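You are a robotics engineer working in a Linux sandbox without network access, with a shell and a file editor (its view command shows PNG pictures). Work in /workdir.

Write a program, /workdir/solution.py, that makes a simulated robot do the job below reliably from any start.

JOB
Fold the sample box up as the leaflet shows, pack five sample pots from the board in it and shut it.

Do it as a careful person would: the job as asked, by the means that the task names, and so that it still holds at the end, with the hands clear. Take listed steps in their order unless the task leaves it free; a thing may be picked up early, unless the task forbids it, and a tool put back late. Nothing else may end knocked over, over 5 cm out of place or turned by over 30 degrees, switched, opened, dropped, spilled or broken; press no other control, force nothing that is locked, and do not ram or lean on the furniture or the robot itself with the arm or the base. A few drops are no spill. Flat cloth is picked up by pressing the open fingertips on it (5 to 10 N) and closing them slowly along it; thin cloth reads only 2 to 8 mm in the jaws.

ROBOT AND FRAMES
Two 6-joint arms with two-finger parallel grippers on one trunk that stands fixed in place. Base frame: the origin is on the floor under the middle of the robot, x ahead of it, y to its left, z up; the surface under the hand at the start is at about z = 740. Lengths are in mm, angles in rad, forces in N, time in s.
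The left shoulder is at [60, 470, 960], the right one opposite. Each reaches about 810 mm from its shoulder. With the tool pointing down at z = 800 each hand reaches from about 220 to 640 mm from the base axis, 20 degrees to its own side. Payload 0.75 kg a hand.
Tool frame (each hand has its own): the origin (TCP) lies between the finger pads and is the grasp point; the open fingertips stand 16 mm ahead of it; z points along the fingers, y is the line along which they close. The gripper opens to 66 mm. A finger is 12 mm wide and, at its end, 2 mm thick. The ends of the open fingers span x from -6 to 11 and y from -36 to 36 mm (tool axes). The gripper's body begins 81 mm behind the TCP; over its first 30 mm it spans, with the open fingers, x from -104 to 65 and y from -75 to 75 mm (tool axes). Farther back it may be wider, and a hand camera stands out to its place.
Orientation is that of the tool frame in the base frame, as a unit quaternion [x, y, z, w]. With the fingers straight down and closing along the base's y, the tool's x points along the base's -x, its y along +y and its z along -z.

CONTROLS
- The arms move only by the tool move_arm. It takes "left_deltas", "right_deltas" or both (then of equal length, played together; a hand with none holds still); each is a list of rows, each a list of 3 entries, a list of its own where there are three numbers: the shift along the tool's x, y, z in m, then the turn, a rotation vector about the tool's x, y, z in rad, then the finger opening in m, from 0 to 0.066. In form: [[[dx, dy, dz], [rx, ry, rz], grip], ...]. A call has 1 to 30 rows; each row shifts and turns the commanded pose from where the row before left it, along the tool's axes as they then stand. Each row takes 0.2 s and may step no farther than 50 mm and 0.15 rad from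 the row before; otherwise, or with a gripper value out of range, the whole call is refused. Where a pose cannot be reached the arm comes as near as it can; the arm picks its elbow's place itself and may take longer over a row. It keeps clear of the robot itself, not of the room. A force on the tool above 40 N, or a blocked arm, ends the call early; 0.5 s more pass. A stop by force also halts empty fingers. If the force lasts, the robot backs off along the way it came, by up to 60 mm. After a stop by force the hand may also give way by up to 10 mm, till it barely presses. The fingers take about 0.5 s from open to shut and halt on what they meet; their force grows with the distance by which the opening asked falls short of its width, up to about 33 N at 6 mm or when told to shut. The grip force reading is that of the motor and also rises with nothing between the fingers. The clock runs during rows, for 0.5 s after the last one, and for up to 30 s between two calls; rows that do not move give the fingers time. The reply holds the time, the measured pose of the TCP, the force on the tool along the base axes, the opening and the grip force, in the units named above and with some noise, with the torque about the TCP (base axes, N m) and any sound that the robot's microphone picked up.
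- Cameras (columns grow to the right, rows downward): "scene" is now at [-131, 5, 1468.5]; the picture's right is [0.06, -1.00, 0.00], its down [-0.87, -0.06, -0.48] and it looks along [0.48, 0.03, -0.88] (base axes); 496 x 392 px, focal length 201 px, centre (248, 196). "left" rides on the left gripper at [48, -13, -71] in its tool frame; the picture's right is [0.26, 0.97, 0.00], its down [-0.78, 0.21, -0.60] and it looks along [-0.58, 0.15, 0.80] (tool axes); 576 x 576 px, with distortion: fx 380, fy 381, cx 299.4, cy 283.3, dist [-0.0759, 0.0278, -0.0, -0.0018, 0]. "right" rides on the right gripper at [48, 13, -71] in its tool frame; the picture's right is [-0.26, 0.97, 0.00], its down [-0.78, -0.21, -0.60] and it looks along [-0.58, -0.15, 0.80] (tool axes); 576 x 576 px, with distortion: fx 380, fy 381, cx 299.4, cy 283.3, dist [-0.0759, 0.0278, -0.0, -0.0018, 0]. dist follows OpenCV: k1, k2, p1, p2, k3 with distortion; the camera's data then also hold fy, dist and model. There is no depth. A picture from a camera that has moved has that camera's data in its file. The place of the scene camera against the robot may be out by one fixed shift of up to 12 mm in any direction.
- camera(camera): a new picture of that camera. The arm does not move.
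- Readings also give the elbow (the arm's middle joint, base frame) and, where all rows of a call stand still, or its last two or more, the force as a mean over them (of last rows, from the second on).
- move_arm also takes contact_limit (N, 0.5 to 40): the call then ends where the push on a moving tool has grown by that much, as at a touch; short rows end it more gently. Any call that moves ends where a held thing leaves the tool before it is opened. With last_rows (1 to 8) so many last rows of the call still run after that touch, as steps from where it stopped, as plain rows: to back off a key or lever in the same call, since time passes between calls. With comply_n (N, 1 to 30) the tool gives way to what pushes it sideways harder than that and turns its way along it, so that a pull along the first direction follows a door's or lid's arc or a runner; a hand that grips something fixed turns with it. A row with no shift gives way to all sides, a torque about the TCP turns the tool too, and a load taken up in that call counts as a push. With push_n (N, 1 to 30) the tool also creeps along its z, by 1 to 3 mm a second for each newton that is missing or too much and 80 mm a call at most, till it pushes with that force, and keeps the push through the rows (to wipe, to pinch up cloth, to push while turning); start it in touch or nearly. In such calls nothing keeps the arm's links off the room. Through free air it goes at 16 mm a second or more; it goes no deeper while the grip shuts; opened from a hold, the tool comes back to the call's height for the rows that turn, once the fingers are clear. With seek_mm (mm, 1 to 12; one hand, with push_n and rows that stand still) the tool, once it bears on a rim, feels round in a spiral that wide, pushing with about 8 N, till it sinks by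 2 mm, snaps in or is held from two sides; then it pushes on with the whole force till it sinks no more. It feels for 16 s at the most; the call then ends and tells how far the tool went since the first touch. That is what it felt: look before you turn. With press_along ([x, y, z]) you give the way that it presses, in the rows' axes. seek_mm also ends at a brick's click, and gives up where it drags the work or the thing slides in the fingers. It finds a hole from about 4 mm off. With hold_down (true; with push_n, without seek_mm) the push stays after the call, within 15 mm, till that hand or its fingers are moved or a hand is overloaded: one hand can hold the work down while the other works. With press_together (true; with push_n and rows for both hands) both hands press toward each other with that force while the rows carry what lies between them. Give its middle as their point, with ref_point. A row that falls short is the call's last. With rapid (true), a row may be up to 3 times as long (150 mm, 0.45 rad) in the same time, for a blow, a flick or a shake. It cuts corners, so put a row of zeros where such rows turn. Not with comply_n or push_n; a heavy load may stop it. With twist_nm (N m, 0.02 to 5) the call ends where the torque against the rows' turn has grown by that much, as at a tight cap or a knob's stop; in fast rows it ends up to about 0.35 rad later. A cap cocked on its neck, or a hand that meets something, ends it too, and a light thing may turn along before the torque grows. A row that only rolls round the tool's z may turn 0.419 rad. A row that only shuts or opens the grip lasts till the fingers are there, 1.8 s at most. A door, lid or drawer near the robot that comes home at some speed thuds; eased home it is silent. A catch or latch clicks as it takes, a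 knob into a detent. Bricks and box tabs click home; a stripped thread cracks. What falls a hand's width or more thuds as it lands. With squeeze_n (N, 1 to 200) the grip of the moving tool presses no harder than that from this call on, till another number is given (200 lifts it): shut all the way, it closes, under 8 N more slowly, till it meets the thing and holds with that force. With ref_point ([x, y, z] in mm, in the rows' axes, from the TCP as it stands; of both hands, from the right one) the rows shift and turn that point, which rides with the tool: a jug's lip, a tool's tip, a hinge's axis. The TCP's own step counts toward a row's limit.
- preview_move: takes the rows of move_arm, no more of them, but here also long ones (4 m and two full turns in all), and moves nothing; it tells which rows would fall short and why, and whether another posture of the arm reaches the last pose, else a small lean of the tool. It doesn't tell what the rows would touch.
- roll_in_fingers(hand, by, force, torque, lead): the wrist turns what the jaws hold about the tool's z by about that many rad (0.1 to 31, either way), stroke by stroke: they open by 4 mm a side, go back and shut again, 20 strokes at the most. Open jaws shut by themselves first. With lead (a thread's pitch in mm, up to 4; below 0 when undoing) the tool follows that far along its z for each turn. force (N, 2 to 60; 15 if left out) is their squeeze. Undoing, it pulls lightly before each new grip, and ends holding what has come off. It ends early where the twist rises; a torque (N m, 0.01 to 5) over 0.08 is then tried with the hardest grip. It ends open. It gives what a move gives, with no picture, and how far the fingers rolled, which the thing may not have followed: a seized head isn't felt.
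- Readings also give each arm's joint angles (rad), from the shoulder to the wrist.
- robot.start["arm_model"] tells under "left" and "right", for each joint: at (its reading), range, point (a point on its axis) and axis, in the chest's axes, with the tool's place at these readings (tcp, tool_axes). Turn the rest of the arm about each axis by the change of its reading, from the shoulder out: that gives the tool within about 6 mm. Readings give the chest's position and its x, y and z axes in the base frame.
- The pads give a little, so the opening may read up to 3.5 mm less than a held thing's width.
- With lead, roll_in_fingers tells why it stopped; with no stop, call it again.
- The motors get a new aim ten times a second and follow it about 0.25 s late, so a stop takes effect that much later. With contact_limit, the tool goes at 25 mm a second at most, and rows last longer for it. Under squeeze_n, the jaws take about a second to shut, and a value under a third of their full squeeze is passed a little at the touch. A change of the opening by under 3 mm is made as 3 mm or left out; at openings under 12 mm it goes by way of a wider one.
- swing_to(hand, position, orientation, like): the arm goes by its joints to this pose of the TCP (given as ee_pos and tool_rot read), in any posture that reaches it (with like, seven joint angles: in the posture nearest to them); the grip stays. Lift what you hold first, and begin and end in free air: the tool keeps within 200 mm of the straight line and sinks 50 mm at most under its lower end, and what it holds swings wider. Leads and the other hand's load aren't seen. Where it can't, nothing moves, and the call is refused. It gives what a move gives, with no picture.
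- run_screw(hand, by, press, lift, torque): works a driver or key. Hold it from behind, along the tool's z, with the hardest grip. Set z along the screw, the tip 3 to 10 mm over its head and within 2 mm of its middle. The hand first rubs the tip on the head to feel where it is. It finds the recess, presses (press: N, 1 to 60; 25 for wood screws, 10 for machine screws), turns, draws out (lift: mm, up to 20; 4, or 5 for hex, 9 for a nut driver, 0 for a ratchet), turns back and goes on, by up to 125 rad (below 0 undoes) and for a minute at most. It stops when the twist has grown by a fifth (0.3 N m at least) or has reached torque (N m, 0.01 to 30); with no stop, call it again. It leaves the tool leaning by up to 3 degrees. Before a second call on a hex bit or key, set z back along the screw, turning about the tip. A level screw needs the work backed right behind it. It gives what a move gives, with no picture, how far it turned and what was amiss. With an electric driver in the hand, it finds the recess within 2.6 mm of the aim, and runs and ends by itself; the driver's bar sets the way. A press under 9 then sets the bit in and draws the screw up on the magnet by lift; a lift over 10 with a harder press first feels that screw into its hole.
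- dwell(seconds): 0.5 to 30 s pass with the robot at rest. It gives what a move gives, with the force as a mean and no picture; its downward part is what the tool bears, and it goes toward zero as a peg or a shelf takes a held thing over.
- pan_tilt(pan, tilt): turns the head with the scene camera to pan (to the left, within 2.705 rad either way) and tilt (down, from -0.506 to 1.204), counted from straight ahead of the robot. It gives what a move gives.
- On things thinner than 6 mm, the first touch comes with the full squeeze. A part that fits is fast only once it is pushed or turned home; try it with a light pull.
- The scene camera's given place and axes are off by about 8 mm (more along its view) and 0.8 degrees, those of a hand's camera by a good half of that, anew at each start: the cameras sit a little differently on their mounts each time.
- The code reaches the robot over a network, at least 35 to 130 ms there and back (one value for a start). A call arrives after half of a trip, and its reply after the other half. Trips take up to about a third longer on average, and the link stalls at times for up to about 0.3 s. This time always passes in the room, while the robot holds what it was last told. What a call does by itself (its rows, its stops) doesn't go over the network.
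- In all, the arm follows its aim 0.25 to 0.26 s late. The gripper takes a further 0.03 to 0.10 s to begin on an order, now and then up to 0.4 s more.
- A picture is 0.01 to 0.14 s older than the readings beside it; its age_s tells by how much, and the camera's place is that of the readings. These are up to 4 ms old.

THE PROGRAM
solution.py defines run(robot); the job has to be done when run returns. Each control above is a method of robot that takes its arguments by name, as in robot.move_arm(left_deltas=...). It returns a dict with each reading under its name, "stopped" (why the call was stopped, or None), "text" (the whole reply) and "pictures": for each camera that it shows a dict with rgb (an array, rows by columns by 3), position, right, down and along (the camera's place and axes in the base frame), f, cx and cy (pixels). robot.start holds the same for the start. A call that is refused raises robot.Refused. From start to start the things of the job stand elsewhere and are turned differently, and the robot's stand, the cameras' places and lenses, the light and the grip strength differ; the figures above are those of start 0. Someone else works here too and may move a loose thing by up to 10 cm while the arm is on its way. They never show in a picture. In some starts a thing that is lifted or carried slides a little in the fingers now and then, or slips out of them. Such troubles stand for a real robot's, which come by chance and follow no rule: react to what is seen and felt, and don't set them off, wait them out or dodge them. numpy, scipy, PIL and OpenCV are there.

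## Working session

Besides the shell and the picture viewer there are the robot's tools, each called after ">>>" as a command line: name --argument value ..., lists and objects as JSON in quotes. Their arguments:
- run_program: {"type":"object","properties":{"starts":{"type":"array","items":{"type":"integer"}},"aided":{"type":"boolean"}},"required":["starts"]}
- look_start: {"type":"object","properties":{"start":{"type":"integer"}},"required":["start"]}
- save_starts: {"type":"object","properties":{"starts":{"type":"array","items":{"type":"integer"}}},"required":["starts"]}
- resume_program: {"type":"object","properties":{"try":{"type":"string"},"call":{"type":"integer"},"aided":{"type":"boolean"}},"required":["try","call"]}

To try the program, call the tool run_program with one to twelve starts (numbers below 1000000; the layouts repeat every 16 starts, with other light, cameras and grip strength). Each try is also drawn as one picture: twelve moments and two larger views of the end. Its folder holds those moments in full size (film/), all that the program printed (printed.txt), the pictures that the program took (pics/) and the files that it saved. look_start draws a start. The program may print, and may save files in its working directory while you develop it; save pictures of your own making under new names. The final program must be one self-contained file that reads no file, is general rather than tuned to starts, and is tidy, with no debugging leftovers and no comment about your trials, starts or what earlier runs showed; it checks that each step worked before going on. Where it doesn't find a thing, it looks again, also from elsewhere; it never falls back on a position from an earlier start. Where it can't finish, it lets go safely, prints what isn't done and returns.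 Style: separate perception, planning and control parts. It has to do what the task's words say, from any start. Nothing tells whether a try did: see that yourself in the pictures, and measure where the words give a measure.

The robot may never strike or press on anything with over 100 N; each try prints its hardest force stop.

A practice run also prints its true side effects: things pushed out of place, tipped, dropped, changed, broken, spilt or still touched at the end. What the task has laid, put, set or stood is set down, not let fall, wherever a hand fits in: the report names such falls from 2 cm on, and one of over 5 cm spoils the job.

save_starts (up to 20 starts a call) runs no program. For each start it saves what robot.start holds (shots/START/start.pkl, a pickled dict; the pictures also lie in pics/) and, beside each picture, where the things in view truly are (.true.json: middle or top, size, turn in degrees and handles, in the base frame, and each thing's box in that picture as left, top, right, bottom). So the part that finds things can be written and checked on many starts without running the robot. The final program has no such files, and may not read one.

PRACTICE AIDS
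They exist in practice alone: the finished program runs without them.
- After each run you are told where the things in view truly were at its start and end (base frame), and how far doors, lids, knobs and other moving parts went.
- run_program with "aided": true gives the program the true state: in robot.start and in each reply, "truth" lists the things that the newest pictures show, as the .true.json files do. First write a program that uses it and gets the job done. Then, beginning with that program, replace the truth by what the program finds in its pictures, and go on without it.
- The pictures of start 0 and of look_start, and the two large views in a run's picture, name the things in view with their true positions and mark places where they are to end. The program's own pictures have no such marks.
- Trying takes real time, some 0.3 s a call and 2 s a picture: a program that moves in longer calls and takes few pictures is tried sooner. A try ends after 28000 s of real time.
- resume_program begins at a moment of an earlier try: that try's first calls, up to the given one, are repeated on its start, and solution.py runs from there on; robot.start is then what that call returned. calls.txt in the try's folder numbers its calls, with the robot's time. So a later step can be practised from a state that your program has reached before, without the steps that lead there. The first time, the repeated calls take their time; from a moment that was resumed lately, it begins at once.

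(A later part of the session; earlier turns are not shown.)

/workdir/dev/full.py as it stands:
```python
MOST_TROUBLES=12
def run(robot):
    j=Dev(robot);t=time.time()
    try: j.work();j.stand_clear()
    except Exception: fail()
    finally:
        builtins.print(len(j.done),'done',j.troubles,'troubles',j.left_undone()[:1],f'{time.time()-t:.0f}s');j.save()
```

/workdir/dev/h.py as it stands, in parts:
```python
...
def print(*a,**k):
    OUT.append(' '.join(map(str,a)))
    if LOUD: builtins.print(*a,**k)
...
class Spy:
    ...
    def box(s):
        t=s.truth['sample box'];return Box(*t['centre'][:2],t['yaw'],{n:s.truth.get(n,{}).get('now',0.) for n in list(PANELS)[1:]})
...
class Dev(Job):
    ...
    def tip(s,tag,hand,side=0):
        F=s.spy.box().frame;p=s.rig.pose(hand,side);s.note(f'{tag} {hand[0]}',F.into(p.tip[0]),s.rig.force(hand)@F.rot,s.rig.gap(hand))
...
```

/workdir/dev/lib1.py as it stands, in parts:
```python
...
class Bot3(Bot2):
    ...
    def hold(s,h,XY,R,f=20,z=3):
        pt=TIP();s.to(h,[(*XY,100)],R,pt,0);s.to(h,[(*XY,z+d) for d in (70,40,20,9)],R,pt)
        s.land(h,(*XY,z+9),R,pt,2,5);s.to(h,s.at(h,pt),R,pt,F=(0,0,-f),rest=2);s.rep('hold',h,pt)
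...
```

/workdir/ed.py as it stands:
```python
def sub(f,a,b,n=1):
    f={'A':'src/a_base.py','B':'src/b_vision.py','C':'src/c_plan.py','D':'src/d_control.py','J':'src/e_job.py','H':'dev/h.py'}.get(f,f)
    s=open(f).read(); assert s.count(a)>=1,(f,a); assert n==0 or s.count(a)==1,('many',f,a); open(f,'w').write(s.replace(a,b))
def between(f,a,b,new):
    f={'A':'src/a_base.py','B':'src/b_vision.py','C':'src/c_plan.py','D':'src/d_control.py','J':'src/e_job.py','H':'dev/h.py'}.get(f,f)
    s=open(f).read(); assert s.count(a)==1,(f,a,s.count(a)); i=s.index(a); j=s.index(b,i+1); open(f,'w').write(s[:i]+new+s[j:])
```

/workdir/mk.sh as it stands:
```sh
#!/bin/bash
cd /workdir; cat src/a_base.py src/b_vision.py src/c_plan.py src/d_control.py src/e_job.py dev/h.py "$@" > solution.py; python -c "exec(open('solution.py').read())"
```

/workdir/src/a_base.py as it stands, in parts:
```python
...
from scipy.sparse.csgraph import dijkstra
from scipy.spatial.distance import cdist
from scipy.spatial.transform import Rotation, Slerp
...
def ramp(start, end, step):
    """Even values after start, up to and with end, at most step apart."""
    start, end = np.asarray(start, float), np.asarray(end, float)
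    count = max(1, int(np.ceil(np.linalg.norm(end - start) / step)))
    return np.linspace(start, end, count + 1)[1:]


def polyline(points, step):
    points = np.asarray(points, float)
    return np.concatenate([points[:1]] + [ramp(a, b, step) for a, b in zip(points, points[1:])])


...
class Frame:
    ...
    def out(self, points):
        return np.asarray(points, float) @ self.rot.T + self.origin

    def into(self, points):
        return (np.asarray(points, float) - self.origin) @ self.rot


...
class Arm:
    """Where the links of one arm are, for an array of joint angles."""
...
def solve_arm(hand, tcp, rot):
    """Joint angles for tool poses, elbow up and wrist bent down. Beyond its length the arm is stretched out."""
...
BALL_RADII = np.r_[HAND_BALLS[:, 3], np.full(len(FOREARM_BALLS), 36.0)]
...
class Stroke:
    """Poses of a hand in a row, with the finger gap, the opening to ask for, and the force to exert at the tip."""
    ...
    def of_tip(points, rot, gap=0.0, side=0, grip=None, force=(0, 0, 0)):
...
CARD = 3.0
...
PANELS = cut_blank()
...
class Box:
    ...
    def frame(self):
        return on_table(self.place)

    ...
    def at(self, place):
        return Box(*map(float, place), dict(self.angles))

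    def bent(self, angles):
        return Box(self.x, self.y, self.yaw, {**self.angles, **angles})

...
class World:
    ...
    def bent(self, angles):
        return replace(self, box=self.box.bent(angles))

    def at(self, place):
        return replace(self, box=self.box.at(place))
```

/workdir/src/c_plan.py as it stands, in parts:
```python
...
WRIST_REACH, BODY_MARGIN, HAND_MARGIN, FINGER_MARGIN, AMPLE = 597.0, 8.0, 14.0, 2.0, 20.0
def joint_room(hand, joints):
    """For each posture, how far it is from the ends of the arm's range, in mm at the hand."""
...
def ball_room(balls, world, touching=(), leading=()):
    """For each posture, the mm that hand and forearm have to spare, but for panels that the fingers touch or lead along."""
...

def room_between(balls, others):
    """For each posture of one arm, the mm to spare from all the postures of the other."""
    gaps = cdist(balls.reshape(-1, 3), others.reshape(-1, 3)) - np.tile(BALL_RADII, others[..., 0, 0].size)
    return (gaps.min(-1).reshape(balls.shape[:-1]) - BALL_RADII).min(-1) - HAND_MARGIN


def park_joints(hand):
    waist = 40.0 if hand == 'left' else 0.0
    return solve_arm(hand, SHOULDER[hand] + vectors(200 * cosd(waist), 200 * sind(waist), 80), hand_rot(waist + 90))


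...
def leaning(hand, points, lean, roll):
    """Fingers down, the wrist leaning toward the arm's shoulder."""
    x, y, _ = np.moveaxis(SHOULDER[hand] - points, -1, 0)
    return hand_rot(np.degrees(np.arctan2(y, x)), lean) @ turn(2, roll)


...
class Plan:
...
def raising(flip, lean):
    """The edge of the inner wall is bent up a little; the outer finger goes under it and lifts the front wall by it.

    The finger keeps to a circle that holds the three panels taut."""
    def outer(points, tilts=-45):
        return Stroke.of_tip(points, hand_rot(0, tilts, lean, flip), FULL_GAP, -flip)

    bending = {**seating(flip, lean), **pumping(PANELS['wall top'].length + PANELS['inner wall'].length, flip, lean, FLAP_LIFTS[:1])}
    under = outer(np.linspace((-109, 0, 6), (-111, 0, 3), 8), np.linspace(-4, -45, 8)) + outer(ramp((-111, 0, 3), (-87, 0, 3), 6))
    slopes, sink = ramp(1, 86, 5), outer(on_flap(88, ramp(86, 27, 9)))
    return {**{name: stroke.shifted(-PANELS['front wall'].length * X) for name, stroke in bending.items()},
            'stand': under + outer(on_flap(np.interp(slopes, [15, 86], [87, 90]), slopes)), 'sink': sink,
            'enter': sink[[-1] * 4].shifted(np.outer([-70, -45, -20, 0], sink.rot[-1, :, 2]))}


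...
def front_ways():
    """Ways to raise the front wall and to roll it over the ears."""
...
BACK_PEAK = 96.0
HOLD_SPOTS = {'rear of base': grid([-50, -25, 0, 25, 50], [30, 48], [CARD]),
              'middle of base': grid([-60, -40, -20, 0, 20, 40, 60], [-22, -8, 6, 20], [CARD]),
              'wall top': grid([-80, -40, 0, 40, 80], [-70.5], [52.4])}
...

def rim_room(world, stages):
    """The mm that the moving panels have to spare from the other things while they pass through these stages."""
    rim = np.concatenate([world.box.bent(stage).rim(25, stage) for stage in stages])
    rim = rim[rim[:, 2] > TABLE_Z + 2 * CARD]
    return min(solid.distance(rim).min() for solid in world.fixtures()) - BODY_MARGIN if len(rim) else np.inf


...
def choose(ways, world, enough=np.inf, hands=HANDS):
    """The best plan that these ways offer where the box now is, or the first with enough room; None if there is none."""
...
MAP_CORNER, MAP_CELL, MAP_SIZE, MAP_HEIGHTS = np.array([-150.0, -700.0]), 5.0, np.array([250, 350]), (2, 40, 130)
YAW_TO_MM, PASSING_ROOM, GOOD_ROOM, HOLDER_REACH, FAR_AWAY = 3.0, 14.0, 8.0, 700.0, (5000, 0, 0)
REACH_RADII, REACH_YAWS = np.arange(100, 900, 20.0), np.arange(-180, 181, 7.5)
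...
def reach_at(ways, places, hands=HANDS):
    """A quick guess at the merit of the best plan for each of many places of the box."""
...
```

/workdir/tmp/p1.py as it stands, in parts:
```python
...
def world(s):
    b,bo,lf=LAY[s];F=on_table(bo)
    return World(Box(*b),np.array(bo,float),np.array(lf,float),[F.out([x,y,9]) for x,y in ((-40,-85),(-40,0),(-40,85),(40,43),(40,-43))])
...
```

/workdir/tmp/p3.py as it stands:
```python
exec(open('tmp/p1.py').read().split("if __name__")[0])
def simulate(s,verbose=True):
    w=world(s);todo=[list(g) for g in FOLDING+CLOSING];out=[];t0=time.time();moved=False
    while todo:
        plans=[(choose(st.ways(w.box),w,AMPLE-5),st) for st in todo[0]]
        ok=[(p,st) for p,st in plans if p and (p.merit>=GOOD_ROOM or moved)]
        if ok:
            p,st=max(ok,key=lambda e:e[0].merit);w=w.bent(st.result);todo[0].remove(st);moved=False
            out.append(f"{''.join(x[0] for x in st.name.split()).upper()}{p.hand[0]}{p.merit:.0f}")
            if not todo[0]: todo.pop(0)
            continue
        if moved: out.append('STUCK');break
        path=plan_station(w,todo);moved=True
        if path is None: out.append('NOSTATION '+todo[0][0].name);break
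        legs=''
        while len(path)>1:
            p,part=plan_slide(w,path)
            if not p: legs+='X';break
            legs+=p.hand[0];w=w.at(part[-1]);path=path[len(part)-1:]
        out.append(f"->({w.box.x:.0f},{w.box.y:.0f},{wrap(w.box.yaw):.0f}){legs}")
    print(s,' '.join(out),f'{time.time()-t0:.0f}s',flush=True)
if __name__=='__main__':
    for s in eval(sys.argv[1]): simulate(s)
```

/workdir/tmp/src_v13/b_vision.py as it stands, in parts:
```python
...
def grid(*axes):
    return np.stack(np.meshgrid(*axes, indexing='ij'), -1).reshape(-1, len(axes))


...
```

```bash
cd /workdir; cp -r src tmp/src_v14; cat > tmp/e.py <<'EOF'
from ed import *
between('C',"HOLD_SPOTS = {","def rim_room(",'''HOLD_SPOTS = {'rear of base': grid(np.arange(-48, 49, 12), [22, 35, 48], [CARD]),
              'middle of base': grid(np.arange(-60, 61, 15), [-22, -8, 6, 20], [CARD]),
              'wall top': grid([-80, -40, 0, 40, 80], [-70.5], [52.4])}
HOLD_LEANS, HOLD_ROLLS = (0, 15, 25, 30, 35, 40, 45), np.arange(-180, 180, 30)


def hold_spots(way):
    return np.concatenate([spots for name, spots in HOLD_SPOTS.items() if name in way.held_on])


def plan_hold(hand, world, way, others):
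    """The best pose in which a hand can press the box on the table while the other hand takes its way, and its room."""
    spots = hold_spots(way)
    spot, lean, roll = grid(np.arange(len(spots)), HOLD_LEANS, HOLD_ROLLS).T
    spots = spots[spot.astype(int)]
    points = world.box.frame.out(spots)
    poses = Stroke.of_tip(points, leaning(hand, points, lean, roll))
    joints = solve_arm(hand, poses.tcp, poses.rot)
    spare = np.minimum(joint_room(hand, joints), AMPLE)
    cost = lean / 8 + np.linalg.norm(spots, axis=1) / 40 + np.abs(joints[:, 5])
    order, best, least = np.argsort(cost - spare)[np.sort(cost - spare) < np.inf], (None, -np.inf), -np.inf
    order = order[spare[order] >= 0]
    for left in np.split(order, np.arange(120, len(order), 120)):
        for stage in (*way.stages, None):
            left = left[(spare[left] >= 0) & (spare[left] - cost[left] > least)]
            if len(left):
                balls = Arm(hand, joints[left]).balls(0.0)
                room = room_between(balls, others) if stage is None else ball_room(balls, world.bent(stage), way.held_on)
                spare[left] = np.minimum(spare[left], room)
        for number in left[spare[left] >= 0]:
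            if spare[number] - cost[number] > least:
                best, least = (poses[int(number)], spare[number]), spare[number] - cost[number] + 1
    return best


''')
sub('C',"order, best, least = np.argsort(cost - spare)[np.sort(cost - spare) < np.inf], (None","order, best, least = np.argsort(cost - spare), (None")
sub('C',"3.0, 14.0, 8.0, 700.0,","3.0, 14.0, 8.0, 680.0,")
between('C',"def room_between(","def park_joints(",'''def room_between(balls, others):
    """For each posture of one arm, the mm to spare from all the postures of the other."""
    centres, radii = others.reshape(-1, 3), np.tile(BALL_RADII, others[..., 0, 0].size)
    gaps = np.min([cKDTree(centres[radii == radius]).query(balls)[0] - radius for radius in np.unique(radii)], axis=0)
    return (gaps - BALL_RADII).min(-1) - HAND_MARGIN


''')
sub('A',"from scipy.spatial.distance import cdist","from scipy.spatial import cKDTree\nfrom scipy.spatial.distance import cdist")
EOF
python -c "exec(open('tmp/e.py').read())"; cat > tmp/t1.py <<'EOF'
exec(open("tmp/p6.py").read().rsplit("if __name__",1)[0])
w=world(13).bent({n:85. for n in PANELS if 'ear' in n or 'side' in n});ways=front_ways()
for p in [(463,136,-136),(460,100,-138),(463,115,-138),(313,241,109),(350,190,135),(433,181,-131),(400,0,-90),(400,0,0),(450,50,180)]:
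    t=time.time();pl=choose(ways,w.at(p));print(p,pl and (pl.hand,round(pl.merit),pl.way.cost,w.at(p).box.frame.into(pl.hold.tip[0]).round()),round(time.time()-t,2),reach_at(ways,np.array([p],float)))
b=Arm('left',np.random.rand(120,6)).balls(0.);o=Arm('right',np.random.rand(62,6)).balls(0.)
t=time.time();room_between(b,o);print(time.time()-t)
t=time.time();(cdist(b.reshape(-1,3),o.reshape(-1,3))-1).min(-1);print(time.time()-t)
t=time.time();room_between(b,o[:1]);print(time.time()-t)
t=time.time();(cdist(b.reshape(-1,3),o[:1].reshape(-1,3))-1).min(-1);print(time.time()-t)
EOF
python tmp/t1.py
```

```text
(463, 136, -136) ('left', -1, 6.25, array([36., 22.,  3.])) 0.17 [8.4]
(460, 100, -138) ('left', 3, 6.25, array([36., 22.,  3.])) 0.22 [9.4]
(463, 115, -138) ('left', 3, 6.25, array([36., 22.,  3.])) 0.25 [15.5]
(313, 241, 109) None 0.1 [-7.3]
(350, 190, 135) None 0.23 [20.7]
(433, 181, -131) None 0.07 [-14.9]
(400, 0, -90) None 0.0 [15.]
(400, 0, 0) None 0.0 [4.2]
(450, 50, 180) None 0.0 [15.9]
0.04505276679992676
0.3406548500061035
0.014111757278442383
0.0029354095458984375
```

```bash
cd /workdir; (OMP_NUM_THREADS=1 python tmp/p3.py "[13,3,5,6,9,14,7,11]" > tmp/o1.txt 2>&1 &  OMP_NUM_THREADS=1 python tmp/p3.py "[0,1,2,4,8,10,12,15]" > tmp/o2.txt 2>&1; wait); cat tmp/o1.txt tmp/o2.txt
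```

```text
13 ->(358,256,-96)l RSl20 ->(418,181,-76)l LSl13 LBEl20 LFEl17 RBEl10 ->(433,151,-131)l RFEl20 LSUl20 RSUl20 ->(493,121,-146)l FWl-2 ->(583,271,94)ll LLWl20 RLWl14 ->(328,136,4)ll LFl17 BWl15 ->(328,136,4) Ll7 18s
3 LSl16 RSl10 RBEl20 LBEl20 ->(416,166,-133)l RFEl20 LFEl20 LSUl20 RSUl20 ->(476,121,-143)l FWl1 ->(611,271,92)l RLWl20 LLWl19 LFl16 ->(371,136,17)l BWl11 Ll11 10s
5 RSl20 ->(376,251,82)l LSl20 RFEl20 RBEl20 LFEl20 LBEl9 LSUl20 RSUl20 ->(391,176,-143)l FWl5 ->(511,236,52)ll RLWl20 LLWl14 LFl14 ->(496,-4,-148)ll BWr14 Lr14 16s
6 ->(400,340,-65)l LSl18 RSl14 RFEl20 RBEl20 LBEl20 LFEl11 LSUl20 RSUl20 ->(355,190,120)l FWl5 ->(520,370,55)l RLWl17 LLWl14 LFl11 ->(325,145,5)l BWl15 Ll15 10s
9 ->(308,274,-68)l RSl17 ->(398,229,47)l LSl20 RFEl20 RBEl20 LFEl20 LBEl12 LSUl20 RSUl20 ->(353,199,122)l FWl4 ->(518,259,47)l RLWl20 LLWl17 LFl17 ->(338,139,-33)l BWl16 Ll15 13s
14 LSl17 ->(398,170,-113)l RSl17 RBEl20 LFEl20 LBEl20 RFEl17 LSUl20 RSUl20 ->(353,185,122)l FWl3 ->(518,245,52)l LLWl16 LFl14 RLWl13 ->(398,110,-38)l BWl14 ->(398,95,2)l Ll15 15s
7 LSl20 RSl17 RFEl20 RBEl20 LFEl20 LBEl20 LSUl20 RSUl20 ->(344,202,124)l FWl4 ->(524,337,54)l RLWl17 LLWl15 LFl14 ->(329,142,4)l BWl15 ->(314,142,4)l Ll17 13s
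11 ->(381,128,-80)l LSl19 ->(396,143,-120)l RSl17 LFEl20 LBEl20 RFEl11 RBEl9 LSUl20 RSUl20 ->(411,158,-140)l FWl3 ->(321,413,-175)l LLWl17 LFl17 ->(321,278,-125)l RLWl17 ->(351,53,-5)l BWl15 ->(471,53,10)l Ll20 23s
0 ->(295,260,-19)l RSl17 ->(400,155,46)l LSl20 RBEl20 LFEl20 RFEl20 LBEl14 LSUl20 RSUl20 ->(385,155,126)l FWl7 ->(505,245,51)l RLWl20 LFl14 LLWl10 ->(385,110,-39)l BWl15 Ll20 14s
1 ->(363,214,-98)l LSl20 RSl17 RBEl20 LBEl20 LFEl9 ->(348,199,137)l RFEl20 LSUl20 RSUl13 FWl9 ->(588,79,67)l RLWl20 LLWl17 LFl13 ->(348,79,-38)l BWl20 Ll20 13s
2 LSl20 ->(490,114,-129)l RSl14 RFEl20 ->(310,114,-119)l RBEl20 LBEl20 LFEl9 LSUl20 RSUl16 ->(340,204,-164)ll FWl4 ->(310,399,-174)l LFl14 LLWl10 ->(535,159,156)ll RLWr14 ->(310,159,1)l BWl12 Ll15 22s
4 ->(284,176,-4)l RSl20 ->(404,176,61)l LSl20 RFEl20 RBEl20 LFEl20 LBEl19 LSUl20 RSUl20 ->(329,191,156)l FWl14 ->(509,146,41)l LFl17 RLWl15 LLWl14 ->(329,131,-34)l BWl15 Ll20 14s
8 ->(288,245,-63)l RSl14 ->(438,215,-118)l LSl15 RFEl20 RBEl20 LFEl20 LBEl20 LSUl20 RSUl20 ->(348,200,142)l FWl11 ->(513,215,42)l LFl17 RLWl15 LLWl14 ->(378,110,-33)l BWl14 Ll15 12s
10 ->(290,85,-29)l RSr10 ->(395,160,61)l LSl17 RFEl20 RBEl20 LFEl20 LBEl10 LSUl20 RSUl20 ->(320,205,166)l FWl13 ->(545,25,41)l LLWl20 RLWl17 LFl11 ->(350,85,-34)l BWl19 Ll20 10s
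12 LSl20 ->(471,294,-137)l RSl20 RFEl20 RBEl20 LFEl20 LBEl20 LSUl20 RSUl20 ->(351,189,143)l FWl15 ->(516,249,43)l RLWl20 LFl17 LLWl15 ->(351,129,-32)l BWl17 Ll20 10s
15 LSl10 ->(381,261,-86)l RSl18 RFEl20 RBEl20 LBEl20 LFEl9 LSUl20 RSUl20 ->(381,171,134)l FWl12 ->(516,576,134)l LFl17 LLWl17 RLWl14 ->(366,126,-31)l BWl9 Ll20 13s
```

```bash
cd /workdir; cat > tmp/e.py <<'EOF'
from ed import *
sub('C',"""    under = outer(np.linspace((-109, 0, 6), (-111, 0, 3), 8), np.linspace(-4, -45, 8)) + outer(ramp((-111, 0, 3), (-87, 0, 3), 6))
""","""    under = (outer(np.linspace((-109, 0, 6), (-111, 0, 5), 8), np.linspace(-4, -45, 8))
             + outer(polyline([(-105, 0, 5), (-99, 0, 5.5), (-87, 0, 9)], 6.5)))
""")
EOF
python -c "exec(open('tmp/e.py').read())"; ./mk.sh dev/full.py
```

```text
(no output)
```

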